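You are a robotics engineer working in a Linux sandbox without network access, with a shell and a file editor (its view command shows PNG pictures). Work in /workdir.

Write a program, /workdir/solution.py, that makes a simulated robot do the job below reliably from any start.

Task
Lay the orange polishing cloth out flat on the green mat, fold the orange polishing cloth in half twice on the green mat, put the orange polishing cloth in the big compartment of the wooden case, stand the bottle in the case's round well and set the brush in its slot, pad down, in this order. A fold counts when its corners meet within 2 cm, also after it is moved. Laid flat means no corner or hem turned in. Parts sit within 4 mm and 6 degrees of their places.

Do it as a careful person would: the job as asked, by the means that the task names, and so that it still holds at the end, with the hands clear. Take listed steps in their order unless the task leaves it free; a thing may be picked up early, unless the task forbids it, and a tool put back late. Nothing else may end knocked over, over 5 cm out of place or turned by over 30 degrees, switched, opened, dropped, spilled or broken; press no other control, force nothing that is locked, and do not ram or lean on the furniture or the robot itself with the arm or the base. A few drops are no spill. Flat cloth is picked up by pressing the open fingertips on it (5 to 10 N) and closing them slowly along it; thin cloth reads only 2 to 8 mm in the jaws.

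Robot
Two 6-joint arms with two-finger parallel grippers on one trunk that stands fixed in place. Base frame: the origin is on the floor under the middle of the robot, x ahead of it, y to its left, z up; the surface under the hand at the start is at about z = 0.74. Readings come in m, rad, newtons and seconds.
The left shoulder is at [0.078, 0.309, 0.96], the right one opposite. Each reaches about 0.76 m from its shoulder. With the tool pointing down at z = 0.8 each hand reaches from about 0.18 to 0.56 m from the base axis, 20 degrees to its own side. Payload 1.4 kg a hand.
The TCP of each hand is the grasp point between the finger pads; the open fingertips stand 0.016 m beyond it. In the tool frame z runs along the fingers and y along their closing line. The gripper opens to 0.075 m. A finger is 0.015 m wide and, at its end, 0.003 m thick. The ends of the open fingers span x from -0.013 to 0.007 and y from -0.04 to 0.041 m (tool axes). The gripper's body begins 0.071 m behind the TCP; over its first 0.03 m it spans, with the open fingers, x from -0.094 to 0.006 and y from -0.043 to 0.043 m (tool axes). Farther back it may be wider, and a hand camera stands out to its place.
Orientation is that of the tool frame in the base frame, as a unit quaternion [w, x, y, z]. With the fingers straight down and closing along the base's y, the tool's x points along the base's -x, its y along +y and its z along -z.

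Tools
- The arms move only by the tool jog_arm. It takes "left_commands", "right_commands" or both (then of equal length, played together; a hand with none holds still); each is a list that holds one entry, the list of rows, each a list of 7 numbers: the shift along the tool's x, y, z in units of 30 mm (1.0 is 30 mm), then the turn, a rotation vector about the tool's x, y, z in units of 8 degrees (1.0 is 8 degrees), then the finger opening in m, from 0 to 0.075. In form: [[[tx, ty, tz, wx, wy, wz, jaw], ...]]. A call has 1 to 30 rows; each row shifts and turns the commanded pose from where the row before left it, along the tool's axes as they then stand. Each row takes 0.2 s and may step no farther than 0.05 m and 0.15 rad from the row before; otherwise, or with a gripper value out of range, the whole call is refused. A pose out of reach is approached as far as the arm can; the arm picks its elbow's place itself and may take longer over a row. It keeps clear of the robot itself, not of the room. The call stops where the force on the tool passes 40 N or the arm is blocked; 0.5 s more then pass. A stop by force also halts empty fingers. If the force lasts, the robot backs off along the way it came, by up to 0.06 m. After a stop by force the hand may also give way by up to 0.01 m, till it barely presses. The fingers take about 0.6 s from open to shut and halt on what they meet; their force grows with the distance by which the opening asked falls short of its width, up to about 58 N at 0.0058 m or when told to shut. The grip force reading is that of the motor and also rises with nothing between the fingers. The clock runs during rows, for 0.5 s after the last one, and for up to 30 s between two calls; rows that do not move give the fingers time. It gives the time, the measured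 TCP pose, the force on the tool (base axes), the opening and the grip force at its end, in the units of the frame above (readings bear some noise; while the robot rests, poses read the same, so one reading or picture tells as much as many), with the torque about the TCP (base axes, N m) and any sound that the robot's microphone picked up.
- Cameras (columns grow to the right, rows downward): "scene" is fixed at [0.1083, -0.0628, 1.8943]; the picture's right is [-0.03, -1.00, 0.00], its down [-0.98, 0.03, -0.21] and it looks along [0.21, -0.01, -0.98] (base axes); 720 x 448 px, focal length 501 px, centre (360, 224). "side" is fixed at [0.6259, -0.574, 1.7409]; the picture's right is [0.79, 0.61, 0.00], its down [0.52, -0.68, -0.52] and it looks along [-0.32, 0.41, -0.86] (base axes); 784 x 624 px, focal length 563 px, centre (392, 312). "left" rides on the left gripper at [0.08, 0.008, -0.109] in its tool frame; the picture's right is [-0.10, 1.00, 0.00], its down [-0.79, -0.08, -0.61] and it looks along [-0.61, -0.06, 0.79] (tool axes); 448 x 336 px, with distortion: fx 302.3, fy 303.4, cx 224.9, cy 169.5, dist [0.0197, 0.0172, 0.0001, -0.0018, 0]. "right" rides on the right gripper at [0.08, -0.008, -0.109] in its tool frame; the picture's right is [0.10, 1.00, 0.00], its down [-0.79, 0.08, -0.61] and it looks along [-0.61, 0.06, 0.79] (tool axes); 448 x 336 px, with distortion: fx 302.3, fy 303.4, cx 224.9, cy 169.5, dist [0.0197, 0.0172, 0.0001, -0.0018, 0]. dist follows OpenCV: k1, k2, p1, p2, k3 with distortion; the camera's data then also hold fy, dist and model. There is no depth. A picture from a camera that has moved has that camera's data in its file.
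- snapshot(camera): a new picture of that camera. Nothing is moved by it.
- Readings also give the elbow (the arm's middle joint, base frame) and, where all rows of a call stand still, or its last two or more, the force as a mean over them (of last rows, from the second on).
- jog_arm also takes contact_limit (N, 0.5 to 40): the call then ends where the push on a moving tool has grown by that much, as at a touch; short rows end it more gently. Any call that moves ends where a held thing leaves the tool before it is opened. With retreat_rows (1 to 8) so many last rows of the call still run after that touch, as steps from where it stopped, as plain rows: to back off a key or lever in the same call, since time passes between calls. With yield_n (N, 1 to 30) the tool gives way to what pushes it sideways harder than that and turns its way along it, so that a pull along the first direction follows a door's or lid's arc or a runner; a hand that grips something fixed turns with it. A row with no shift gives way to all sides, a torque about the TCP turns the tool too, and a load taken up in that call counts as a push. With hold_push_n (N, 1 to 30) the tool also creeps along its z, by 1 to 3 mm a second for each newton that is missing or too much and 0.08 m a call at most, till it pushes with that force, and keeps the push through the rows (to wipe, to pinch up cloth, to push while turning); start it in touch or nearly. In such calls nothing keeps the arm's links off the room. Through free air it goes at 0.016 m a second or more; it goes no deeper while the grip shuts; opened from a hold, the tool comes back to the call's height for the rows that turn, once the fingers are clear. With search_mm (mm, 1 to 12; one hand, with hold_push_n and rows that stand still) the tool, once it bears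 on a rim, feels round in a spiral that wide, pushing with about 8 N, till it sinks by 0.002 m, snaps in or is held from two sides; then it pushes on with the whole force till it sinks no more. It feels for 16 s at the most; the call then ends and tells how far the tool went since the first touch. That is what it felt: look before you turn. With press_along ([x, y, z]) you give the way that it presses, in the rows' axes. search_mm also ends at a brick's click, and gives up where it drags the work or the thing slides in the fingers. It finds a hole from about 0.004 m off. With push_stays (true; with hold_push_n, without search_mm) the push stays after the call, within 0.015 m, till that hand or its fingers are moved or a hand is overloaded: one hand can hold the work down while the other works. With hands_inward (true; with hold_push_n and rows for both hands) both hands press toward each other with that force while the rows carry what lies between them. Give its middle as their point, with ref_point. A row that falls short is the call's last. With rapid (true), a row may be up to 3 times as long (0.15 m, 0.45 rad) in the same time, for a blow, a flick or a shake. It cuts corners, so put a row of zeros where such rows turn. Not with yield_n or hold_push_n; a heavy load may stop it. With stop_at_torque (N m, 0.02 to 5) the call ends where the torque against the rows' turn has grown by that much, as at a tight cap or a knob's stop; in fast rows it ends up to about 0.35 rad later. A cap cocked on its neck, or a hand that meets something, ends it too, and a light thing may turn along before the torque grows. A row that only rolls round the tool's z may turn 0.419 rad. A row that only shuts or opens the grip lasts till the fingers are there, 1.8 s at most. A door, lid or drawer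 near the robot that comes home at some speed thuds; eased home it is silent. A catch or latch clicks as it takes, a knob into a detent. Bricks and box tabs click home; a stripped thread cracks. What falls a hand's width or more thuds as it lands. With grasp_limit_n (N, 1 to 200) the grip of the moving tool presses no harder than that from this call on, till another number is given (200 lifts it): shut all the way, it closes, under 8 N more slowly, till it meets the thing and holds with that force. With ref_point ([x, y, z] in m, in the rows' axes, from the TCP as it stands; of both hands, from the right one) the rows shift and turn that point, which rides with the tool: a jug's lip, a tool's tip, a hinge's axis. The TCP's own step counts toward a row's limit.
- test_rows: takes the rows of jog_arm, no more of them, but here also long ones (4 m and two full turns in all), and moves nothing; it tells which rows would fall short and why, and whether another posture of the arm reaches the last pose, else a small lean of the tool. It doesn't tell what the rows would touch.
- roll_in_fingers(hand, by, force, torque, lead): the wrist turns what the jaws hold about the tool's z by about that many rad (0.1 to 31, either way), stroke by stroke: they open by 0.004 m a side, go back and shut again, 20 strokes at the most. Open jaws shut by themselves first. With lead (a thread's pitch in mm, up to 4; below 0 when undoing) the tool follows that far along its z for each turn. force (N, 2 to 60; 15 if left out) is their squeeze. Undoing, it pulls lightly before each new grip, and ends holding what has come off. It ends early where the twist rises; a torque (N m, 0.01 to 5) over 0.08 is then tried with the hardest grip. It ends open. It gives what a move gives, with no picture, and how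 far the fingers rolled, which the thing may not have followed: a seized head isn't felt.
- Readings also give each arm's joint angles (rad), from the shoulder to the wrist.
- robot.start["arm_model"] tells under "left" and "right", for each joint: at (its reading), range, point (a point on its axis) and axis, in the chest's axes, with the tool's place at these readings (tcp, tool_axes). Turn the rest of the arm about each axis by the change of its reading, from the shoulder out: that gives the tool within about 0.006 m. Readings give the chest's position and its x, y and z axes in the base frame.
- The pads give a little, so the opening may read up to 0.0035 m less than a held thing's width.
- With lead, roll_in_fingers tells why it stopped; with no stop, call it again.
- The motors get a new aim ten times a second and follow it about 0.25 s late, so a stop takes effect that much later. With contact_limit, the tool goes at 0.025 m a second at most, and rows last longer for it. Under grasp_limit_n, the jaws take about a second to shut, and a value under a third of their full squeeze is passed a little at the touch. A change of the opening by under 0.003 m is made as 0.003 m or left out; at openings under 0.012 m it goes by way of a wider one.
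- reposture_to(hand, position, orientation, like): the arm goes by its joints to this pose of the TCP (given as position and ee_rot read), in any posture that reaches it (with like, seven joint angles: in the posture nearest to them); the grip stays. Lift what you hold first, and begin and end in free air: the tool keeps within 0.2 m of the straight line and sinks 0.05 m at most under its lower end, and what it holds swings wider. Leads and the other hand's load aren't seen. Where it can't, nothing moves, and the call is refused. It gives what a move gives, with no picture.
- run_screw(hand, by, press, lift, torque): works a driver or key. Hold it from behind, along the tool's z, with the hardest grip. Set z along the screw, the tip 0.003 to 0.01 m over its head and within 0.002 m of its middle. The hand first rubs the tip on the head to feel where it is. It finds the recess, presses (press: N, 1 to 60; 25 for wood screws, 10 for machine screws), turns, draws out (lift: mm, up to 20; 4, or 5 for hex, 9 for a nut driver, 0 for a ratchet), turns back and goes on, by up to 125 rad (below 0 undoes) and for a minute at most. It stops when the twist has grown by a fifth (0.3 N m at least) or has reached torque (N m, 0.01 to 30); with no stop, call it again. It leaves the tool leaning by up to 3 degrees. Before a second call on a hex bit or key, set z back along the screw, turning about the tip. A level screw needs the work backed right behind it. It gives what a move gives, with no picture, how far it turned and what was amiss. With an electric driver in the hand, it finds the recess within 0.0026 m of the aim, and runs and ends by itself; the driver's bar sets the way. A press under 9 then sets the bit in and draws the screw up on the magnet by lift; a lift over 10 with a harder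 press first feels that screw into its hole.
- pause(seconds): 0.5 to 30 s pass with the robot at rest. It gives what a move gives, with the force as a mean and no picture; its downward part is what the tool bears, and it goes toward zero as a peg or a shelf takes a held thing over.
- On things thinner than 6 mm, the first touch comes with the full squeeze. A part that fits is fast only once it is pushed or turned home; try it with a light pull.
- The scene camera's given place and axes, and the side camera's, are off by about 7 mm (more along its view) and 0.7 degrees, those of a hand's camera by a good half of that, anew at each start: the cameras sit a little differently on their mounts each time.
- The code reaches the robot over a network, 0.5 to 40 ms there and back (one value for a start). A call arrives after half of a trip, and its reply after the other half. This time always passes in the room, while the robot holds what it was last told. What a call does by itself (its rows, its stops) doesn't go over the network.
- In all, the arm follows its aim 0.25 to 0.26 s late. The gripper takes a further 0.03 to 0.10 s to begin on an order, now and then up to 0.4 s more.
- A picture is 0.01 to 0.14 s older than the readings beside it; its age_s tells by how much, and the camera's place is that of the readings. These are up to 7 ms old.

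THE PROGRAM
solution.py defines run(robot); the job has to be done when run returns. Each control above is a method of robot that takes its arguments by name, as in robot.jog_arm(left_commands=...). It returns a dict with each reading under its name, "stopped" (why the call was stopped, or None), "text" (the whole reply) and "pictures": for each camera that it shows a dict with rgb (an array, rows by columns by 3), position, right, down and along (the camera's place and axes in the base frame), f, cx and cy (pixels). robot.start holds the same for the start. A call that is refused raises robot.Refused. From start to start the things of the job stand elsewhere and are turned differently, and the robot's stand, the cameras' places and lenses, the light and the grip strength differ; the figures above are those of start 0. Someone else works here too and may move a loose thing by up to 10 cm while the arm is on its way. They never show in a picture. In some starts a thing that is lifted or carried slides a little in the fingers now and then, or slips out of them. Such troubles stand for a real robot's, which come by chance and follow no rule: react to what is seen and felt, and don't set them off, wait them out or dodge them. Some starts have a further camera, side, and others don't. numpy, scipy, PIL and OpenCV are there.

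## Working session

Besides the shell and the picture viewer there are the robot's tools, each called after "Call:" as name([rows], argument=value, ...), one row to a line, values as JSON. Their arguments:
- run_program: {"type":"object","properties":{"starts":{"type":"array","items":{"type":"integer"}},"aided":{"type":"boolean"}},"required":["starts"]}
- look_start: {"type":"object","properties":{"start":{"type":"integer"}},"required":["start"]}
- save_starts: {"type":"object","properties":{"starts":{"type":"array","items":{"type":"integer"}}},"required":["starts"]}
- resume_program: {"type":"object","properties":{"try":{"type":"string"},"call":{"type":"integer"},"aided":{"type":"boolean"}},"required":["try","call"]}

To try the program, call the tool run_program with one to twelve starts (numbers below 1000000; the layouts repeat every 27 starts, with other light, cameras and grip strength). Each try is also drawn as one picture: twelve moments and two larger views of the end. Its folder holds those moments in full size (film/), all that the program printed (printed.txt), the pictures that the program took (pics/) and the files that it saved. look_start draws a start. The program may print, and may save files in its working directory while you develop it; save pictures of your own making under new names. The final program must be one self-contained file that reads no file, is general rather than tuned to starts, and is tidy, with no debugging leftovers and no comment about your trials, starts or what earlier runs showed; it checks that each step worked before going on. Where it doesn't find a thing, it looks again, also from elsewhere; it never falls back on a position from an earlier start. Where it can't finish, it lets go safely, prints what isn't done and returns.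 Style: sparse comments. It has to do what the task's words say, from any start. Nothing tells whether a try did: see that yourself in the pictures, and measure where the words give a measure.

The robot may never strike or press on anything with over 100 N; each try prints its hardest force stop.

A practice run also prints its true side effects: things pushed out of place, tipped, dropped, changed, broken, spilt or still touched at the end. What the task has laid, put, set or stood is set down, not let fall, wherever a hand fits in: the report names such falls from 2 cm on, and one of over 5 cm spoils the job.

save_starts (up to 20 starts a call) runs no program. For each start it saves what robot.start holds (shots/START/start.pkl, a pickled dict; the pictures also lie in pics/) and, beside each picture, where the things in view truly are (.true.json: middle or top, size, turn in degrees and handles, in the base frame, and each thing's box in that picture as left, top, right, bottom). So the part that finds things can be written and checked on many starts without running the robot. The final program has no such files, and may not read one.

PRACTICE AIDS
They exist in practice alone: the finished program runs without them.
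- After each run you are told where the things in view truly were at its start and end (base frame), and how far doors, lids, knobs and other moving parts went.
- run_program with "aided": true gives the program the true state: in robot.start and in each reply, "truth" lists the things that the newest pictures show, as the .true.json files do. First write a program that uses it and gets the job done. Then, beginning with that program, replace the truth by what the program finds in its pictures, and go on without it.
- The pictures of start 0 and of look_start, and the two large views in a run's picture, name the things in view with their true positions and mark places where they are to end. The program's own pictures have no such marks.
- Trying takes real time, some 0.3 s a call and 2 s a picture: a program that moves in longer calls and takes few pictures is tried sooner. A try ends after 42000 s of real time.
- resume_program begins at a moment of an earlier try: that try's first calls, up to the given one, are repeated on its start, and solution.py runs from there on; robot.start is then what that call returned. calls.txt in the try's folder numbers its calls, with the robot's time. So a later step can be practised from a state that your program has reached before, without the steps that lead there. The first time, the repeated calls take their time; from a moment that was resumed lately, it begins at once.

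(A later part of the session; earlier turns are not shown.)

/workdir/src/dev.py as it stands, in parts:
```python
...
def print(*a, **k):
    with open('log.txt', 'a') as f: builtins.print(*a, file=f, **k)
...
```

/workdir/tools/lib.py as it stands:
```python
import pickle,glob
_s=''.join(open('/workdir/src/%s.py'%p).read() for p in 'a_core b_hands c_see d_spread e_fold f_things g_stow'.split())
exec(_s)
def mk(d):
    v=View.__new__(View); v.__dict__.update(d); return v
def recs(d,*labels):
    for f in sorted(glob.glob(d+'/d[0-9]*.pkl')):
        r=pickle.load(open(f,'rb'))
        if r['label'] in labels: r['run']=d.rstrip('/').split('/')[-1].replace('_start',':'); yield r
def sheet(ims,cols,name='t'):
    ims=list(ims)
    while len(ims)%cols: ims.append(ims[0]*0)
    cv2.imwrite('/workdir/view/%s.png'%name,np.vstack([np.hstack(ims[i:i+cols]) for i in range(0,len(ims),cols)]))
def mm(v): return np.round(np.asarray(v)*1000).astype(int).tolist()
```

```bash
cd /workdir && python3 tools/story.py '189_*' '166_*' | cut -c1-700
```

```text
189_start2 a.24@53 t25 ly176 !stopped 106 row 24 (left hand): the arm was blocked (hand on something outside); the comman ['drag_corners','stroke','send'] [1.2,-0.8,-0.2] [0.9,1.0,0.0] [0.3224,0.1332,0.7438] [0.5836,-0.1066,0.758] {a move was cut short} a.68@115 rl ly187 a.60@139 rl t23 ly205 a.43@209 t27 ly163 a.58@270 t22 notool t23 ly178 a.98@348 FLIP EXC <run_path>.Failed: dev limit [('main', 2181), ('spread', 1326), ('relay', 1286), ('take', 1088), ('pinch', 807), ('grip', 573), ('send', 528)]
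189_start4 a.26@53 t21 t25 notool t25 !stopped 147 row 3 (right h !stopped 164 row 3 (right h a.39@174 t29 t31 notool t30 ly46 a.29@296 t19 ly164 a.62@349 rl EXC <run_path>.Failed: dev limit [('main', 2181), ('spread', 1328), ('relay', 1286), ('take', 1088), ('pinch', 802), ('bear', 796), ('send', 528)]
189_start5 a.24@53 t22 ly129 a.56@106 t26 t21 t24 !173 left hand out of reach !174 left hand out of reach !175 left hand out of reach !176 left hand out of reach !177 left hand out of reach !178 left hand out of reach !179 left hand out of reach t24 a.35@208 t27 ly159 a.52@261 t26 ly62 a.24@314 t22 ly200 EXC <run_path>.Failed: dev limit [('main', 2181), ('spread', 1307), ('open_out', 1245), ('lay_flat', 1171), ('release', 1102), ('let_go', 833), ('back_off', 828), ('swing', 570), ('send', 528)]
189_start12 a.25@53 t22 ly141 a.41@107 t25 ly56 a.30@176 t18 t24 ly165 a.58@257 t28 !stopped 278 row 3 (left ha ly228 a.56@312 t23 ly185 EXC <run_path>.Failed: dev limit [('main', 2181), ('spread', 1309), ('put_down', 1114), ('release', 1102), ('let_go', 832), ('unclasp', 821), ('grip', 573), ('send', 528)]
189_start27 a.26@53 t27 ly178 a.72@110 rl !stopped 116 row 3 (right h ly178 a.81@142 rl ly169 a.79@171 t25 ly166 a.97@228 rl ly159 a.67@253 rl ly190 a1.05@282 m4 m4 !305 left hand out of reach once@312(fit6 gap22) [260,127] unmoved 551 {cloth has been moved} unmoved 308 P2w25@329 P2w25@351 P2w25@371 unmoved 139 P2w81@393 {the pinch did not take both layers by their middle} twice@403(fit71 gap260) [127,266] unmoved 157 P2w28@413 {the pinch did not take both layers by their middle} twice@425(fit72 gap264) [141,263] {the left hand did not get under all layers} pack@441(fit71 gap261) BAY 261/262 33 [164,117] [144,270] PACKED False 261/2
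189_start34 a.38@53 t25 ly166 !113 left hand out of reach !113 right hand out of reac !114 left hand out of reach !114 right hand out of reac !stopped 114 row 1 (left hand): the arm was blocked (hand on the other arm); the commanded p ['stroke','move','send'] [0.6,0.4,1.0] [-0.6,-1.1,0.5] [0.4925,-0.0606,0.8213] [0.4628,-0.2135,0.8109] {a move was cut short} !123 left hand out of reach !124 left hand out of reach {a move was cut short} !132 left hand out of reach !133 left hand out of reach !134 left hand out of reach !135 left hand out of reach {a move was cut short} !144 left hand out of reach !145 left hand out of reach {a move was cut short} !153 left hand out of reach !154 left hand out
189_start35 a.36@53 t26 notool t26 !113 right hand out of reac ly156 a.40@129 t20 notool t22 ly82 a.40@211 t18 t25 !271 right hand out of reac ly194 a.65@286 rl !stopped 292 row 3 (right h ly150 a.34@314 t26 !353 left hand out of reach ly190 EXC <run_path>.Failed: dev limit [('main', 2181), ('spread', 1307), ('open_out', 1245), ('lay_flat', 1171), ('release', 1102), ('let_go', 833), ('back_off', 828), ('swing', 570), ('send', 528)]
189_start43 a.35@53 t25 ly194 a.98@110 rl ly194 a1.02@139 m9 m8 m8 FLIP a.84@170 rl ly192 a1.05@199 m4 m4 once@227(fit4 gap5) [129,256] P2w25@237 !stopped 257 row 3 (right h P2w25@260 P2w25@281 P2w94@303 P2w25@323 {the pinch did not take both layers by their middle} twice@335(fit68 gap252) [257,131] P2w25@345 a[[10,-8,-1],[15,-8,-4],[15,-4,-3]]@355 twice@360(fit6 gap16) [129,129] BAY    28/28 [[15,5,0],[-6,-7,0],[-3,-17,0]] b [14,416,11] pack@381(fit- gap28) BAY 28/28 8 [146,142] [76,72] PACKED True 28/28 
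189_start47 a.22@53 t23 ly179 a1.01@111 m10 m8 m8 FLIP a.91@142 m18 m25 m19 rl ly186 a1.04@185 m4 m4 once@213(fit7 gap15) [128,261] P2w21@221 unmoved 139 P2w24@243 P2w24@265 P2w28@287 P2w24@309 {the pinch did not take both layers by their middle} twice@321(fit73 gap269) [127,270] P2w24@331 a[[26,4,13],[12,-2,-2],[2,4,-1]]@341 twice@346(fit6 gap25) [136,132] BAY    42/42 [[41,-4,-1],[2,6,1],[0,4,1]] b [18,421,11] pack@367(fit- gap42) BAY 43/43 9 [127,144] [68,72] PACKED True 43/43 
189_start48 a.25@53 t26 ly171 !105 left hand out of reach !106 left hand out of reach {a move was cut short} !115 left hand out of reach !116 left hand out of reach {a move was cut short} !125 left hand out of reach !126 left hand out of reach {a move was cut short} !135 left hand out of reach !136 left hand out of reach {a move was cut short} !145 left hand out of reach !146 left hand out of reach {a move was cut short} !155 left hand out of reach !156 left hand out of reach {a move was cut short} !165 left hand out of reach !166 left hand out of reach {a move was cut short} !175 left hand out of reach !175 right hand out of reac !176 left hand out of reach !176 right hand out of reac !stop
166_start2 a.24@53 t26 ly163 a.37@106 t23 ly154 a.71@167 rl ly183 a1.03@196 m4 m4 {pinch missed the middle} 
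  F1@233,366s w19/17 >19/17 wedge19@439 {the left hand did not get under all layers} pack@446(fit9 gap50) wedge17@451 {the left hand did not get under all layers} pack@458(fit8 gap49) wedge17@463 {the left hand did not get under all layers} pack@470(fit10 gap50) PACKED False 51/51
166_start4 a.26@53 t21 notool t21 t21 ly51 a.36@133 t28 ly183 a1.03@190 m5 m4 {pinch missed the middle} 
  F1@227,389s w18/18 >18/18 wedge31@432 pack@443(fit- gap56) BAY 57/57 9 [143,135] [74,77] PACKED True 57/57 
166_start9 a.30@53 t26 notool t27 ly35 a.40@113 t23 notool t24 notool t21 notool a.35@194 notool a.35@203 t13 a.25@221 t15 a.26@239 t13 a.28@257 t18 ly85 a.26@324 t24 ly166 !376 left hand out of reach !377 left hand out of reach !378 left hand out of reach !379 left hand out of reach !380 left hand out of reach {a move was cut short} !388 left hand out of reach !389 left hand out of reach {a move was cut short} !397 left hand out of reach !398 left hand out of reach !399 left hand out of reach !399 right hand out of reac !400 left hand out of reach !400 right hand out of reac !stopped 400 row 1 (left hand): the arm was blocked (hand on the other arm); the commanded p ['stroke','move','send']
166_start12 a.25@53 t23 ly195 a1.02@110 m4 m4 {pinch missed the middle} 
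  F1@147,220s w18/18 >18/18 wedge36@353 pack@364(fit120 gap22) BAY 22/22 8 [147,139] [77,73] PACKED True 22/22 
166_start14 a.22@53 t24 ly171 a1.03@110 m3 m4 {pinch missed the middle} 
  F1@147,229s w19/19 >19/19 !stopped 260 row 3 (right hand): the force on the tool passed its limit at 40 N (the reading ['trial','iron','send'] [0.2,0.0,-0.1] [0.5,0.2,0.4] [0.2735,0.4194,0.9786] [0.4616,-0.0071,0.7609] wedge33@354 pack@365(fit118 gap27) BAY 27/29 14 [151,137] [78,75] PACKED False 27/29
166_start27 a.26@53 t25 ly196 a.94@110 rl ly198 a1.03@139 m6 m4 {pinch missed the middle} 
  F1@176,273s w19/19 >19/19 wedge15@382 {the left hand did not get under all layers} pack@389(fit31 gap136) BAY 137/137 64 [149,73] [94,270] PACKED False 137/1
166_start28 a.26@53 t32 ly36 !115 left hand out of reach !116 left hand out of reach !117 left hand out of reach !118 left hand out of reach a.33@127 t29 ly77 !181 left hand out of reach a.27@190 t16 a.26@210 t18 notool t19 !240 left hand out of reach ly41 !271 left hand out of reach a.24@280 t23 ly151 !327 left hand out of reach a.51@336 t24 ly73 !390 left hand out of reach a.26@399 t22 EXC <run_path>.Failed: dev limit [('main', 2196), ('spread', 1307), ('open_out', 1236), ('lay_away', 1157), ('sweep', 1140), ('carry', 761), ('move', 555), ('send', 528)]
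166_start30 a.25@53 t23 notool t23 !82 left hand out of reach, t22 !104 left hand out of reach t22 notool t23 !133 left hand out of reach !140 left hand out of reach a.26@147 t24 t26 notool t29 ly176 a.59@243 t25 ly21 !305 left hand out of reach a.29@314 t26 ly165 a.86@371 rl ly193 a1.03@400 m9 m5 m8 FLIP EXC <run_path>.Failed: dev limit [('main', 2196), ('spread', 1326), ('relay', 1286), ('take', 1088), ('pinch', 808), ('move', 555), ('send', 528)]
166_start34 a.38@53 t26 ly179 a1.04@110 m4 m4 {pinch missed the middle} 
  F1@147,239s w19/19 >19/19 wedge29@352 pack@363(fit- gap35) BAY 36/36 14 [152,137] [78,70] PACKED False 36/36
166_start43 a.35@53 t25 ly165 !stopped 106 row 28 (left hand): the force on the tool passed its limit at 40 N (the reading ['drag_corners','stroke','send'] [-0.4,0.1,0.2] [1.1,0.2,-0.3] [0.2302,0.0384,0.7644] [0.4907,-0.1775,0.7581 {a move was cut short} a.53@115 t22 ly194 a1.02@180 m3 m3 {pinch missed the middle} 
  F1@217,348s w18/18 >18/18 wedge25@422 pack@433(fit- gap16) BAY 17/17 6 [135,137] [72,72] PACKED True 17/17 
166_start47 a.22@53 t27 !90 left hand out of reach, ly186 a.98@114 rl ly198 a1.04@143 m4 m4 {pinch missed the middle} 
  F1@180,276s w18/18 >18/18 !stopped 274 row 2 (right hand): the force on the tool passed its limit at 40 N (the reading ['trial','iron','send'] [0.1,-0.8,-0.3] [-1.4,-1.7,1.1] [0.2733,0.4243,0.9792] [0.4548,-0.0013,0.7589] !stopped 294 row 3 (right hand): the force on the tool passed its limit at 41 N (the reading ['trial','iron','send'] [0.5,-0.6,-0.7] [-1.9,-1.1,0.3] [0.2744,0.4244,0.9776] [0.454,0.0007,0.76] wedge24@387 pack@398(fit- gap58) BAY 59/63 23 [158,152] [97,79] PACKED False 59/63
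166_start48 a.25@53 t24 ly204 a1.03@110 m3 m3 {pinch missed the middle} 
  F1@147,216s w19/19 >19/19 {the cloth is out of reach} pack@351(fit22 gap34) PACKED False 34/34
```

```bash
cd /workdir && cat src/e_fold.py; cat tools/fp.py; cat src/exp84.py
```

```text
# ---------------------------------------------------------------- folding and packing the cloth

FOUR_LAYERS = 0.002
BRINK = (-0.04, 0.07), (-0.015, 0.04), (0.03, 0.028)
QUARTER, TILT = 0.076, 0.47
G2, E2, P2, T2, TRIAL, SEED = 0.06, 0.025, 6.0, 0.45, False, True  # DEV
TURN, SY = 0.8, -0.05  # DEV
BEND2, RUN2, TRAIL2, HB2 = 0.08, 0.02, 0.1, 0.035  # DEV
GP, LE2, LE3 = 0.036, 0.7, 0.7  # DEV


def unmoved(view, shape):
    """Whether a hand's camera still finds the cloth where the survey did."""
    cloth, bare = (view.sample(mask, shape.grid.points(0.004)) > 0.5 for mask in cloth_pixels(view))
    depth = shape.depth()
    steep = np.linalg.norm(shape.grid.xy - view.pos[:2], axis=-1) < 1.6 * (view.pos[2] - TABLE)
    wrong = steep & bare & (depth > 0.012) | largest(steep & cloth) & (depth < -0.015) & (depth > -0.035)
    if wrong.sum() * shape.grid.step ** 2 > 1e-4: print('   unmoved', int(wrong.sum() * shape.grid.step ** 2 * 1e6)); _moved.append((view.__dict__, shape.mask, shape.grid.origin)); pickle.dump(_moved, open('moved.pkl', 'wb'))  # DEV
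    return wrong.sum() * shape.grid.step ** 2 < 0.0005


def halved(rig, places):
    """Raises the ridge a little and tells whether the cloth then reaches equally far on both sides of each hand."""
    rig.move({arm: tipped(xy, 0.03, R) for arm, (xy, R) in places.items()}, speed=0.08, rest=1)
    spans = []
    for arm in places:
        view, grip, yaw = rig.look(arm), tip(arm)[:2], facing(arm.pose[1])
        for side in (1, -1):
            points = np.array([[at(grip + t * way(yaw) + s * way(yaw + side * np.pi / 2), 0.002)
                                for s in np.arange(0.06, 0.135, 0.001)] for t in np.arange(0, 0.025, 0.003)])
            spans.append(0.06 + 0.001 * np.median(view.sample(cloth_pixels(view)[0], points).sum(1)))
        keep(rig, 'tent', [view]); c = (own(rig)[:, :2] - grip) @ rot([0, 0, yaw])[:2, :2]; c = c[c[:, 0] < 0.1]; c = c[np.argsort(-c[:, 1])]; print('  [%d] tent' % rig.robot.n, arm.side[0], mm(spans[-2:]), 'true', mm(c[:, 1]), mm(c[:, 0]), 'w', mm(arm.width * 10))  # DEV
    return np.ptp(spans) < 0.012


def take_middle(rig, shape):
    """Each hand pinches the cloth's middle line halfway between the centre and the hem."""
    corners = shape.box()[0]
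    hems = {side: (corners[1, side] + corners[-1, side]) / 2 for side in (1, -1)}
    centre, across = (hems[1] + hems[-1]) / 2, unit(hems[1] - hems[-1])
    centre = (rim(shape, centre, across) + rim(shape, centre, -across)) / 2
    places = {arm: (centre + arm.sign * QUARTER * across, tool(heading(-arm.sign * across), TILT)) for arm in rig.arms}
    if min(arm.margin(tipped(xy, 0, R)) for arm, (xy, R) in places.items()) < 0.04:
        near = {arm: corners[-1, arm.sign] + 0.014 * np.array([1, -arm.sign]) for arm in rig.arms}
        stroke(rig, {arm: (xy, xy + [-0.022, 0.004]) for arm, xy in near.items()})
        raise Setback("the cloth was out of reach")
    must(rig.swing({arm: tipped(xy + arm.sign * 0.04 * across, 0.06, R) for arm, (xy, R) in places.items()}, jaw=GAP))
    must(all(unmoved(rig.look(arm), shape) for arm in places), "the cloth has been moved")
    if not (pinch(rig, places, ease=0.019) and halved(rig, places)):
        iron(rig, places)
        raise Setback("the pinch missed the middle")
    say(rig, 'pinched')  # DEV


def fold_once(rig, shape):
    """Both hands lift the cloth by its middle line and draw it over the table's edge, one half on the other."""
    mat = rig.mat
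    if rig.robot.truth: ordered(rig)  # DEV
    take_middle(rig, shape)
    gap, (x, y) = between(rig), mat.local((tip(rig.left) + tip(rig.right)) / 2)

    def go(path, y=lane(rig), **options):
        must(rig.move({arm: [tipped(mat.point(x, y + arm.sign * gap / 2), height, tool(mat.yaw - arm.sign * np.pi / 2, TILT))
                             for x, height in path] for arm in rig.arms}, **options))

    crease = np.clip(mat.local([0.48, 0])[0], -0.005, 0.1) - 0.015
    go([(x - 0.01, 0.06), (x - 0.06, 0.14)], y, speed=0.1)
    go([(rig.edge - 0.045, 0.14)], rest=2)
    go([*[(rig.edge + s, height) for s, height in BRINK], (crease - 0.015, 0.02), (crease, 0.008)], speed=0.12, rest=1)
    rig.left.holding = rig.right.holding = 0.0
    go([(crease + 0.012, 0.008)], speed=0.06, jaw=0.02, rest=2)
    go([(crease + 0.045, 0.01), (crease + 0.055, 0.05)], speed=0.06, jaw=OPEN)


def rim(shape, centre, outward):
    """The middle of the outline's side that faces this way."""
    d = shape.ring - centre
    far = (d @ outward)[(np.abs(cross(d, outward)) < 0.03) & (d @ outward > 0.03)]
    must(len(far), "the cloth has been moved")
    return centre + np.median(far) * outward


def wedge(rig, shape, centre, yaw, stack):
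    """One finger of the left hand bears on the folded cloth while the other wedges under its crease, which runs along
    `yaw` to the left of the centre. Unlike a pinch, this takes all layers."""
    arm, gap, outward = rig.left, GP, way(yaw + np.pi / 2)
    inner = centre + 0.035 * outward

    def closing(width, tilt, rise=0.0):
        lean = np.arcsin(min(stack / (width + 0.003), 0.55))
        R, toe = tool(yaw, tilt, -lean), np.array([min(0.005, 0.04 * tilt - 0.003), -width / 2, TIP])
        return (at(inner, min(stack, np.sin(lean) * (width + 0.003)) + rise) - R @ toe, R), toe

    def bearing(width, push):
        pose, toe = closing(width, tilt)
        return arm.pressing(pose, push, toe)

    tilt = max(np.arange(0, 0.65, 0.05), key=lambda t: min(0.12, *(arm.margin(closing(w, t)[0]) for w in (gap, 0.006))))
    must(arm.margin(closing(gap, tilt)[0]) > 0.03, "the cloth is out of reach")
    must(hover(rig, {arm: (inner, tool(yaw, tilt))}, gap))
    view = rig.look(arm)
    must(unmoved(view, shape), "the cloth has been moved")
    inner = rim(Shape([view], Grid(inner, 0.06, 0.0005), height=stack), centre, outward) - (gap - 0.008) * outward
    must(rig.move({arm: [closing(gap, tilt, rise)[0] for rise in (0.04, 0.006)]}, speed=0.1))
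    rig.send({arm: [(bearing(gap, push), gap) for push in (0, 2.5, 5, 5)]
              + [(bearing(width, 5), width) for width in np.arange(gap - 0.004, 0.011, -0.004)]
              + [(bearing(0.006, 5), 0)] * 2})
    rel(rig, 'wedged %.2f w%d' % (tilt, arm.width * 1e4), yaw + np.pi / 2, arm)  # DEV
    if not (clasps(arm) and arm.width > FOUR_LAYERS):
        arm.holding = 0.0
        rig.send({arm: [(bearing(width, 2.5), width) for width in np.linspace(0.006, gap, 5)]})
        rig.move({arm: closing(gap, tilt, 0.03)[0]}, speed=0.1)
        raise Setback("the left hand did not get under all layers")
    return inner, tilt


def smooth(rig, centre, yaw):
    """Both hands stroke the strip outwards from its middle."""
    def pose(arm, out, height):
        R = tool(yaw - arm.sign * np.pi / 2, np.interp(out, (0.05, 0.11), (0.6, 0.3)))
        return nearest(rig, arm, centre - 0.01 * way(yaw) + arm.sign * out * way(yaw + np.pi / 2), height, R)

    steps = [(0.075, 0.03, 0), (0.075, 0.01, 0), (0.075, 0, 0), (0.075, 0, 1.2), (0.075, 0, 2.5),
             *[(out, 0, 2.5) for out in np.linspace(0.075, 0.1, 5)], (0.1, 0.012, 0), (0.11, 0.04, 0), (0.14, 0.07, 0)]
    must(rig.swing({arm: pose(arm, 0.095, 0.05) for arm in rig.arms}, jaw=OPEN))
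    rig.send({arm: [(arm.pressing(pose(arm, out, height), push), OPEN) for out, height, push in steps] for arm in rig.arms})


def ruck(rig, arm, spots, R):
    """Pushes up a low ridge at each spot. Without it, the lower layer would stay flat under a pinch."""
    steps = [(0.03, 0, OPEN), (0.008, 0, OPEN), *[(0, push, OPEN) for push in (0, 2, 4, 6)],
             *[(0, 6, jaw) for jaw in (0.069, 0.064, 0.058, 0.058)], (0.002, 0, 0.058), (0.008, 0, 0.058), (0.035, 0, 0.058)]
    must(rig.send({arm: [(arm.pressing(tipped(xy, height, R), push), jaw) for xy in spots for height, push, jaw in steps]}))


def fold_twice(rig, shape):
    """The right hand gathers both layers of the strip at its middle and lays half on half."""
    arm = rig.right
    centre, yaw, _ = shape.misfit(STRIP)
    centre = np.mean([rim(shape, centre, way(yaw + side * np.pi / 2)) for side in (1, -1)], 0)
    R = pinch_tool(rig, arm, centre, yaw, 0.1, T2, flips=[0])
    must(R is not None, "the cloth is out of reach")
    places = {arm: (centre, R)}
    must(hover(rig, places, OPEN) and unmoved(rig.look(arm), shape), "the cloth has been moved")
    c0 = own(rig)  # DEV
    if SEED: ruck(rig, arm, [centre + s * way(yaw) for s in (-0.05, 0.04)], R); shot(rig, arm, 'g'); print('   ruck', mm((own(rig) - c0)[rig.order, 1]), 'off', str(mm([(c0[rig.order[a]] - c0[rig.order[b]])[:2] for a, b in ((1, 0), (2, 3))])).replace(' ', ''))
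    pinch(rig, places, G2, P2, ease=E2)
    shot(rig, arm, 'f'); checkpoint(rig); print('  [%d] shut2 g%d tilt %.2f' % (rig.robot.n, G2 * 1000, np.arccos(-R[2, 2])), str(mm((own(rig) - c0)[rig.order, :2].T[::-1])).replace(' ', ''), 'w', mm(arm.width * 10))  # DEV
    if not (FOUR_LAYERS < arm.width < 0.005 and halved(rig, places)) or TRIAL:
        iron(rig, places, OPEN, push=4)
        smooth(rig, centre, yaw)
        raise Setback("the pinch did not take both layers by their middle")
    lay_square(rig, yaw, np.arccos(min(1, -R[2, 2])))


def lead(rig, arm, origin, yaw, tilt, path, speed=0.1, rest=0):
    """Takes a hand, a crease along `yaw` in its jaws, through (shift to the left, height, lean)."""
    poses = [nearest(rig, arm, origin + s * way(yaw + np.pi / 2), height, tool(yaw, tilt, lean))
             for s, height, lean in path]
    must(rig.move({arm: poses}, speed=speed, rest=rest))


def lay_square(rig, yaw, tilt):
    mat, arm = rig.mat, rig.right

    def go(*path, **options):
        must(rig.move({arm: [nearest(rig, arm, xy, height, tool(course + np.pi / 2, tilt, lean))
                             for xy, height, course, lean in path]}, **options))

    last = mat.yaw + TURN
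    crease = mat.point(-0.05, np.clip(SY - mat.centre[1], -0.07, 0.08)) + 0.05 * way(last)
    pivot = crease - (0.11 + RUN2) * way(last) + BEND2 * way(last + np.pi / 2)
    brink = mat.point(rig.edge, mat.local(pivot)[1] - BEND2)
    go(*[(tip(arm), height, yaw - np.pi / 2, 0) for height in (0.08, 0.14)], speed=0.1)
    go(*[(w[:2], 0.14, w[2], 0) for w in np.linspace([*tip(arm)[:2], yaw - np.pi / 2],
                                                     [*(brink - 0.045 * way(mat.yaw)), mat.yaw], 9)[1:]], rest=2)
    rel(rig, 'hang2', mat.yaw)  # DEV
    go(*[(brink + s * way(mat.yaw), height, mat.yaw, 0.5) for s, height in BRINK],
       *[(pivot + BEND2 * way(course - np.pi / 2) + TRAIL2 * way(course), HB2, course, LE2)
         for course in np.linspace(mat.yaw, last, 7)],
       (crease, 0.016, last, LE2), speed=0.1, rest=1)
    rel(rig, 'down2', last)  # DEV
    unclasp(rig, [arm], 0.022)
    go((crease + 0.03 * way(last), 0.018, last, LE2), (crease + 0.04 * way(last), 0.06, last, 0.3), speed=0.08)
    rel(rig, 'free2', last)  # DEV


def pack(rig, shape):
    """The cloth hangs flat from the upright hand; its tail is drawn over the bay's wall to keep all layers taut."""
    centre, yaw, _ = shape.misfit(SQUARE)
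    yaw = rig.mat.yaw + TURN + wrap(yaw - rig.mat.yaw - TURN, np.pi / 2) - np.pi / 2
    crease, tilt = wedge(rig, shape, centre, yaw, 0.006)
    lead(rig, rig.left, crease, yaw, tilt, [(-0.005, 0.03, -0.3), (-0.03, 0.08, 0), (-0.06, 0.125, 0), (-0.06, 0.17, 0)])
    bay, yaw = rig.case.point(BAY), heading(rig.case.R[:, 1]) - np.pi / 2
    lead(rig, rig.left, bay, yaw, tilt, [(0.11, 0.17, 0), (0.11, 0.13, 0)], speed=0.15, rest=2)
    rel(rig, 'hang', yaw + np.pi / 2, rig.left)  # DEV
    lead(rig, rig.left, bay, yaw, tilt, [(0.075, 0.105, 0.1), (0.03, 0.075, 0.4), (-0.005, 0.05, 0.7), (-0.03, 0.03, LE3),
                               (-0.046, 0.022, LE3)], rest=1)
    rel(rig, 'bay', yaw - np.pi / 2, rig.left)  # DEV
    unclasp(rig, [rig.left], 0.018)
    lead(rig, rig.left, bay, yaw, tilt, [(-0.058, 0.03, LE3), (-0.078, 0.052, LE3), (-0.078, 0.1, 0.5)], speed=0.08)


def on_case(rig):
    """The cloth in or on the case, whose wood is of its hue but darker."""
    rig.left.jaw = OPEN
    view = inspect(rig, rig.left, at(rig.case.point(BAY), FLOOR), 0.24)
    keep(rig, 'bay', [view])  # DEV
    return Shape([view], Grid(rig.case.point((0, 0)), 0.24, 0.001), height=FLOOR + 0.004, dimmest=-0.55)


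def is_packed(rig):
    shape = on_case(rig)
    if shape.area > 0.001: print('   bay', spreadof(rig), mm(shape.misfit(SQUARE)[2]), mm(np.ptp(shape.ring, axis=0)), mm(np.abs([rig.case.local(xy) - BAY for xy in shape.ring]).max(0)))  # DEV
    return shape.fits(SQUARE, 0.014) and max(np.abs(rig.case.local(xy) - BAY).max() for xy in shape.ring) < 0.083


def fetch(rig):
    """Takes hold of the cloth if it lies in the case or on top of it."""
    arm = rig.left
    for _ in range(3):
        rig.park()
        on_table = survey(rig).area
        shape = on_case(rig)
        in_bay = np.abs((shape.grid.xy - rig.case.point(BAY)) @ rig.case.R[:2, :2]).max(-1) < 0.045
        if shape.area > 0.001 and shape.depth()[in_bay].max() > 0.02:
            spot = shape.deepest(in_bay), FLOOR
        elif shape.area > 0.001 and on_table < 0.003 and shape.depth().max() > 0.015:
            spot = shape.deepest(), RIM
        else:
            return False
        if take_top(rig, [arm], *spot):
            return True
        release(rig, [arm])
    return False


def advance(rig, step, shape, size):
    """Tries the step, and again if the cloth is left as it was; returns the outline that comes of it."""
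    for _ in range(3):
        try:
            step(rig, shape)
            done = True
        except Setback as setback:
            print('  setback', step.__name__, setback)  # DEV
            must(not any(arm.holding for arm in rig.arms), setback)
            done = False
        release(rig, rig.arms)
        shape = survey(rig)
        say(rig, step.__name__ + ' %s' % (mm([shape.misfit(z)[2] for z in (FLAT, STRIP, SQUARE)]) if shape.area > 0.001 else None))  # DEV
        if shape.area > 0.001: print('   spread', spreadof(rig), 'extents', mm(cv2.minAreaRect(shape.ring.astype(np.float32))[1]), 'yaw %.2f' % shape.misfit(size)[1])  # DEV
        if done or not shape.fits(size, 0.012):
            break
    return shape


def fold_and_pack(rig):
    for attempt in range(10):
        try:
            shape = advance(rig, fold_once, spread(rig, attempt > 0), FLAT)
            must(shape.fits(STRIP, 0.011), "the first fold is askew")
            shape = advance(rig, fold_twice, shape, STRIP)
            must(shape.fits(SQUARE, 0.011), "the second fold is askew")
            locate_case(rig)
            advance(rig, pack, shape, SQUARE)
            must(is_packed(rig), "the cloth does not lie folded in the case")
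            return
        except Setback as setback:
            print("Spreading the cloth anew:", setback)
        if not any(arm.holding for arm in rig.arms):
            fetch(rig)
    raise Failed("the cloth would not stay folded")
import sys; sys.path.insert(0,'/workdir/tools')
from lib import *
import os
# fp.py labels cols W run:lo:hi ... : hand pictures and plan views with the true corners
labs,cols,W=sys.argv[1].split(','),int(sys.argv[2]),int(sys.argv[3]); Hh=W*3//4; ims=[]
C=[(255,0,0),(255,255,255),(0,0,0),(255,0,255)]
for a in sys.argv[4:]:
    d,*rg=a.split(':'); lo,hi=map(int,rg) if rg else (0,9999)
    for dd in sorted(glob.glob('/workdir/runs/%s'%d)):
      for r in recs(dd,*labs):
        if not lo<=r['n']<=hi: continue
        vs=[mk(v) for v in r['views']]
        if vs[0].rgb.shape[0]==336:
            im=cv2.resize(vs[0].rgb,(W,Hh),interpolation=cv2.INTER_AREA if W<448 else cv2.INTER_CUBIC); P=vs[0].project(r['own'])*W/448
        else:
            c=np.array(r['truth']['orange polishing cloth']['centre']); v=min(vs,key=lambda v:norm(c-v.pos)/v.K[0,0])
            k=W/(float(os.environ.get('S',0.3))*v.K[0,0]/norm(c-v.pos)); u=v.project(c[None])[0]
            M=np.array([[k,0,W/2-k*u[0]],[0,k,Hh/2-k*u[1]]]); im=cv2.warpAffine(v.rgb,M,(W,Hh),flags=cv2.INTER_CUBIC); P=v.project(r['own'])@M[:,:2].T+M[:,2]
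        im=im[...,::-1].copy()
        for p,c in zip(P,C): cv2.circle(im,tuple(int(x) for x in np.clip(p,-999,999)),2,c,-1)
        cv2.putText(im,'%s %d'%(r['run'],r['n']),(3,12),0,0.4,(255,255,255),1); ims.append(im)
      while len(ims)%int(os.environ.get('G',cols)): ims.append(ims[0]*0)
sheet(ims,cols)
def main(robot):
    global LIMIT, TRIAL, G2, E2, SEED
    LIMIT = 620
    rig = begin(robot); locate_case(rig)
    shape = spread(rig, False); LIMIT = 860
    say(rig, 'flat')
    shape = advance(rig, fold_once, shape, FLAT)
    V = [(0.074, 0.025, 1), (0.06, 0.025, 1), (0.048, 0.02, 1), (0.074, 0.025, 0)]
    k = int(rig.left.error[8] * 1e5) % 4; V = V[k:] + V[:k]
    TRIAL = True
    for G2, E2, SEED in V:
        must(shape.fits(STRIP, 0.02))
        try: fold_twice(rig, shape)
        except Setback as e:
            if 'layers' not in str(e): print('  setback', e)
        release(rig, rig.arms); shape = survey(rig)
    TRIAL, (G2, E2, SEED) = False, (0.06, 0.025, 1)
    shape = advance(rig, fold_twice, shape, STRIP)
    locate_case(rig)
    advance(rig, pack, shape, SQUARE)
    say(rig, 'PACKED %s %s' % (is_packed(rig), spreadof(rig)))
```

```bash
cd /workdir && for s in 43 47 27; do echo == $s; grep -E "ruck|shut2|tent|hang2|down2|free2|wedged|hang |bay" runs/189_start$s/log.txt | grep -v " of " | cut -c1-150; done; cat src/x_trial.py src/exp83.py
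```

```text
== 43
  [216] tent l [107, 108] true [108, -104] [-51, -48] w 18
  [217] tent r [110, 105] true [105, -104] [-53, -52] w 18
   spread 258/258 extents [129, 256] yaw 0.05
   ruck [-9, -10, 5, 4] off [[-1,-5],[0,-5]]
  [237] shut2 g60 tilt 0.45 [[-14,-19,31,30],[14,14,5,4]] w 25
  [239] tent r [96, 88] true [107, 97, -90, -94] [-47, -49, -58, -58] w 25
   ruck [-10, -10, 7, 7] off [[-3,-6],[0,-6]]
  [260] shut2 g48 tilt 0.45 [[-16,-27,23,13],[1,-1,-1,2]] w 25
  [262] tent r [100, 102] true [112, 92, -102, -106] [-55, -59, -65, -61] w 25
  [281] shut2 g74 tilt 0.45 [[-20,-25,30,27],[5,6,6,5]] w 25
  [283] tent r [99, 91] true [106, 96, -85, -92] [-50, -49, -60, -60] w 25
   ruck [-2, -7, 10, 10] off [[-4,0],[0,-9]]
  [303] shut2 g74 tilt 0.45 [[-23,-35,31,29],[4,5,3,2]] w 94
   ruck [-8, -11, 9, 10] off [[-4,-1],[0,-9]]
  [323] shut2 g60 tilt 0.45 [[-20,-30,31,28],[-1,-3,4,3]] w 25
  [325] tent r [102, 90] true [100, 88, -86, -92] [-59, -63, -62, -61] w 25
   spread 253/253 extents [257, 131] yaw -0.05
   ruck [-5, -8, 10, 9] off [[-6,0],[1,-9]]
  [345] shut2 g60 tilt 0.45 [[-14,-26,29,26],[1,3,1,2]] w 25
  [347] tent r [103, 92] true [107, 94, -87, -93] [-52, -55, -63, -62] w 25
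  [350] hang2  14/17 [[-1,-5,13],[12,-7,9],[13,-2,9]] b [-239, -82, 30]
  [352] down2  16/17 [[11,-9,-2],[14,-7,-5],[15,-4,-4]] b [-50, -25, 6]
  [355] free2  17/17 [[10,-8,-1],[15,-8,-4],[15,-4,-3]] b [-50, -25, 5]
   spread 17/17 extents [129, 129] yaw 0.71
  [369] wedged 0.20 w22 17/18 [[16,-8,-5],[13,-9,-7],[13,-5,-6]] b [-52, -22, 8]
  [372] hang   24/25 [[3,-2,15],[24,1,4],[7,17,-1]] b [9, 459, 14]
  [374] bay    28/28 [[15,5,0],[-6,-7,0],[-3,-17,0]] b [14, 416, 11]
   bay 28/28 8 [146, 142] [76, 72]
== 47
  [202] tent l [106, 105] true [104, -93] [-50, -38] w 18
  [203] tent r [107, 105] true [102, -104] [-55, -52] w 18
   spread 259/259 extents [128, 261] yaw 0.02
  [221] shut2 g74 tilt 0.45 [[-7,-27,35,34],[4,-1,0,-1]] w 21
  [223] tent r [112, 89] true [117, 79, -88, -88] [-47, -48, -58, -57] w 21
   ruck [-11, -11, 10, 10] off [[-5,-30],[9,-18]]
  [243] shut2 g74 tilt 0.45 [[-26,-37,32,22],[0,4,20,24]] w 24
  [245] tent r [103, 84] true [108, 67, -89, -98] [-44, -45, -41, -36] w 24
   ruck [-10, -10, 11, 11] off [[1,-36],[10,-23]]
  [265] shut2 g60 tilt 0.45 [[-25,-33,29,18],[1,5,-5,-5]] w 24
  [267] tent r [102, 103] true [107, 63, -93, -104] [-48, -50, -62, -58] w 24
   ruck [-12, -11, 12, 11] off [[-1,-27],[9,-15]]
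  [287] shut2 g48 tilt 0.45 [[-21,-23,30,14],[3,8,-12,-2]] w 28
  [289] tent r [105, 106] true [111, 83, -99, -100] [-46, -48, -66, -65] w 28
   ruck [-12, -12, 12, 12] off [[4,-18],[5,-8]]
  [309] shut2 g60 tilt 0.45 [[-24,-27,33,27],[4,6,-1,-1]] w 24
  [311] tent r [101, 88] true [103, 81, -87, -89] [-51, -48, -59, -55] w 24
   spread 270/270 extents [127, 270] yaw 0.16
   ruck [-13, -13, 12, 11] off [[5,-20],[7,-12]]
  [331] shut2 g60 tilt 0.45 [[-36,-38,36,27],[5,9,-6,-5]] w 24
  [333] tent r [89, 91] true [92, 69, -87, -90] [-55, -49, -63, -58] w 24
  [336] hang2  38/42 [[-30,6,28],[7,-3,10],[0,3,1]] b [-230, -175, 37]
  [338] down2  25/29 [[25,5,14],[12,-2,-2],[2,4,-1]] b [-29, -112, 3]
  [341] free2  26/29 [[26,4,13],[12,-2,-2],[2,4,-1]] b [-29, -112, 3]
   spread 26/29 extents [136, 132] yaw -0.72
  [355] wedged 0.15 w23 33/35 [[33,1,13],[10,-3,-2],[0,3,-1]] b [-29, -109, 3]
  [358] hang   33/45 [[-18,-13,34],[14,-5,4],[1,-4,1]] b [9, 470, 15]
  [360] bay    42/42 [[41,-4,-1],[2,6,1],[0,4,1]] b [18, 421, 11]
   bay 43/43 9 [127, 144] [68, 72]
== 27
  [299] tent l [108, 104] true [94, -100] [-35, -48] w 15
  [300] tent r [105, 105] true [106, -99] [-50, -51] w 19
   spread 255/255 extents [260, 127] yaw -0.07
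   ruck [-10, -11, 8, 8] off [[-15,17],[-3,-2]]
  [329] shut2 g60 tilt 0.45 [[-23,-31,18,21],[14,13,22,17]] w 25
  [331] tent r [96, 93] true [93, 85, -100, -105] [-41, -24, -40, -38] w 25
   ruck [-12, -14, 7, 7] off [[-17,7],[-2,-5]]
  [351] shut2 g48 tilt 0.45 [[-35,-34,20,20],[1,0,11,9]] w 25
  [353] tent r [91, 93] true [86, 79, -96, -100] [-57, -38, -52, -53] w 25
  [371] shut2 g74 tilt 0.45 [[-6,-21,26,24],[-5,-10,6,7]] w 25
  [373] tent r [117, 93] true [106, 102, -93, -94] [-49, -70, -56, -57] w 25
   ruck [-14, -14, 12, 11] off [[-16,-5],[-1,-9]]
  [393] shut2 g60 tilt 0.45 [[-16,-22,27,22],[2,-3,7,4]] w 81
   spread 261/261 extents [127, 266] yaw 0.15
   ruck [-12, -14, 12, 11] off [[-17,-6],[3,-11]]
  [413] shut2 g60 tilt 0.45 [[-18,-64,29,22],[-3,-19,-2,-1]] w 28
  [415] tent r [119, 93] true [109, 54, -89, -93] [-46, -87, -59, -59] w 28
   spread 264/265 extents [141, 263] yaw 0.34
  [434] wedged 0.60 w15 260/261 [[-54,-36,-13],[-6,-260,-13],[-12,-244,-13]] b [-130, 196, 14]
   spread 261/262 extents [148, 260] yaw 0.12
   bay 261/262 33 [164, 117] [144, 270]

def smooth(rig, centre, yaw):
    along = way(yaw + np.pi / 2)
    def pose(arm, s, h): return nearest(rig, arm, centre - 0.01 * way(yaw) + arm.sign * s * along, h, tool(yaw - arm.sign * np.pi / 2, np.interp(s, (0.05, 0.11), (0.6, 0.3))))
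    s0, s1, push = 0.075, 0.1, 2.5
    must(rig.swing({b: pose(b, s0 + 0.02, 0.05) for b in rig.arms}, jaw=OPEN))
    must(rig.send({b: [(b.nominal(pose(b, s0, h)), OPEN) for h in (0.03, 0.01)] + [(b.pressing(pose(b, s0, 0), f), OPEN) for f in np.linspace(0, push, 3)] + [(b.pressing(pose(b, s, 0), push), OPEN) for s in np.linspace(s0, s1, 5)]
         + [(b.nominal(pose(b, s1 + d, h)), OPEN) for d, h in ((0, 0.012), (0.01, 0.04), (0.04, 0.07))] for b in rig.arms}))
    rig.park()

def trial(rig, name, steps, last=False, a=None):
    shape = survey(rig); a = a or rig.right
    centre, yaw, mis = shape.misfit(STRIP)
    hem = rim(shape, centre, -way(yaw)); along = way(yaw + np.pi / 2)
    c0 = own(rig)[rig.order]
    line = '%-5s [%d] off %s' % (name, rig.robot.n, str(mm([(c0[1] - c0[0])[:2], (c0[2] - c0[3])[:2]])).replace(' ', ''))
    if mis > 0.025: raise Failed('messy')
    for d, g0, g1, push, tilt, shut in steps:
        xy = hem + d * way(yaw); R = pinch_tool(rig, a, xy, yaw, 0.1, tilt, flips=[0]); places = {a: (xy, R)}
        rig.swing({a: tipped(xy, 0.045, R)}, jaw=g0)
        if not shut:
            P = lambda f, h=0: a.pressing(tipped(xy, h, R), f)
            rig.send({a: [(P(0, 0.025), g0), (P(0, 0.008), g0)] + [(P(f), g0) for f in np.linspace(0, push, 4)] + [(P(push), g) for g in np.linspace(g0, g1, int((g0 - g1) / 0.005) + 1)[1:]] + [(P(push), g1), (P(0, 0.002), g1), (P(0, 0.008), g1), (P(0, 0.04), g1)]})
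        else:
            pinch(rig, places, g0, push, ease=g1)
        shot(rig, a, 'f'); checkpoint(rig)
        line += ' | %s top %d' % (str(mm((own(rig)[rig.order] - c0)[:, :2] @ along)).replace(' ', ''), mm(rig.robot.truth['orange polishing cloth']['top_z'] - TABLE))
    print(line, 'w', mm(a.width * 10))
    if last and 0.0024 < a.width < 0.005: return yaw, R
    iron(rig, places, OPEN, push=4)
    smooth(rig, centre, yaw)
def main(robot):
    global LIMIT
    LIMIT = 1900
    rig = begin(robot)
    shape = survey(rig); say(rig, 'flat')
    shape = advance(rig, fold_once, shape, FLAT)
    V = dict(hm=[(0.012, 0.074, 0.058, 6, 0, 0), (0.055, 0.074, 0.025, 6, 0, 1)],
             h=[(0.02, 0.074, 0.025, 6, 0, 1)],
             hcm=[(0.012, 0.074, 0.058, 6, 0, 0), (0.105, 0.074, 0.058, 6, 0, 0), (0.055, 0.06, 0.025, 6, 0, 1)],
             t=[(0.06, 0.074, 0.025, 6, 0.45, 1)])
    for n in list(V) * 2:
        trial(rig, n, V[n])
```

```bash
cd /workdir && S=0.34 G=1 python3 tools/fp.py tent,survey,g,bay 4 400 189_start47:190:224 189_start47:330:370 189_start43:204:240 189_start43:346:385 && python3 -c "
from PIL import Image; print(Image.open('/workdir/view/t.png').size)"
```

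```text
(1600, 1500)
```

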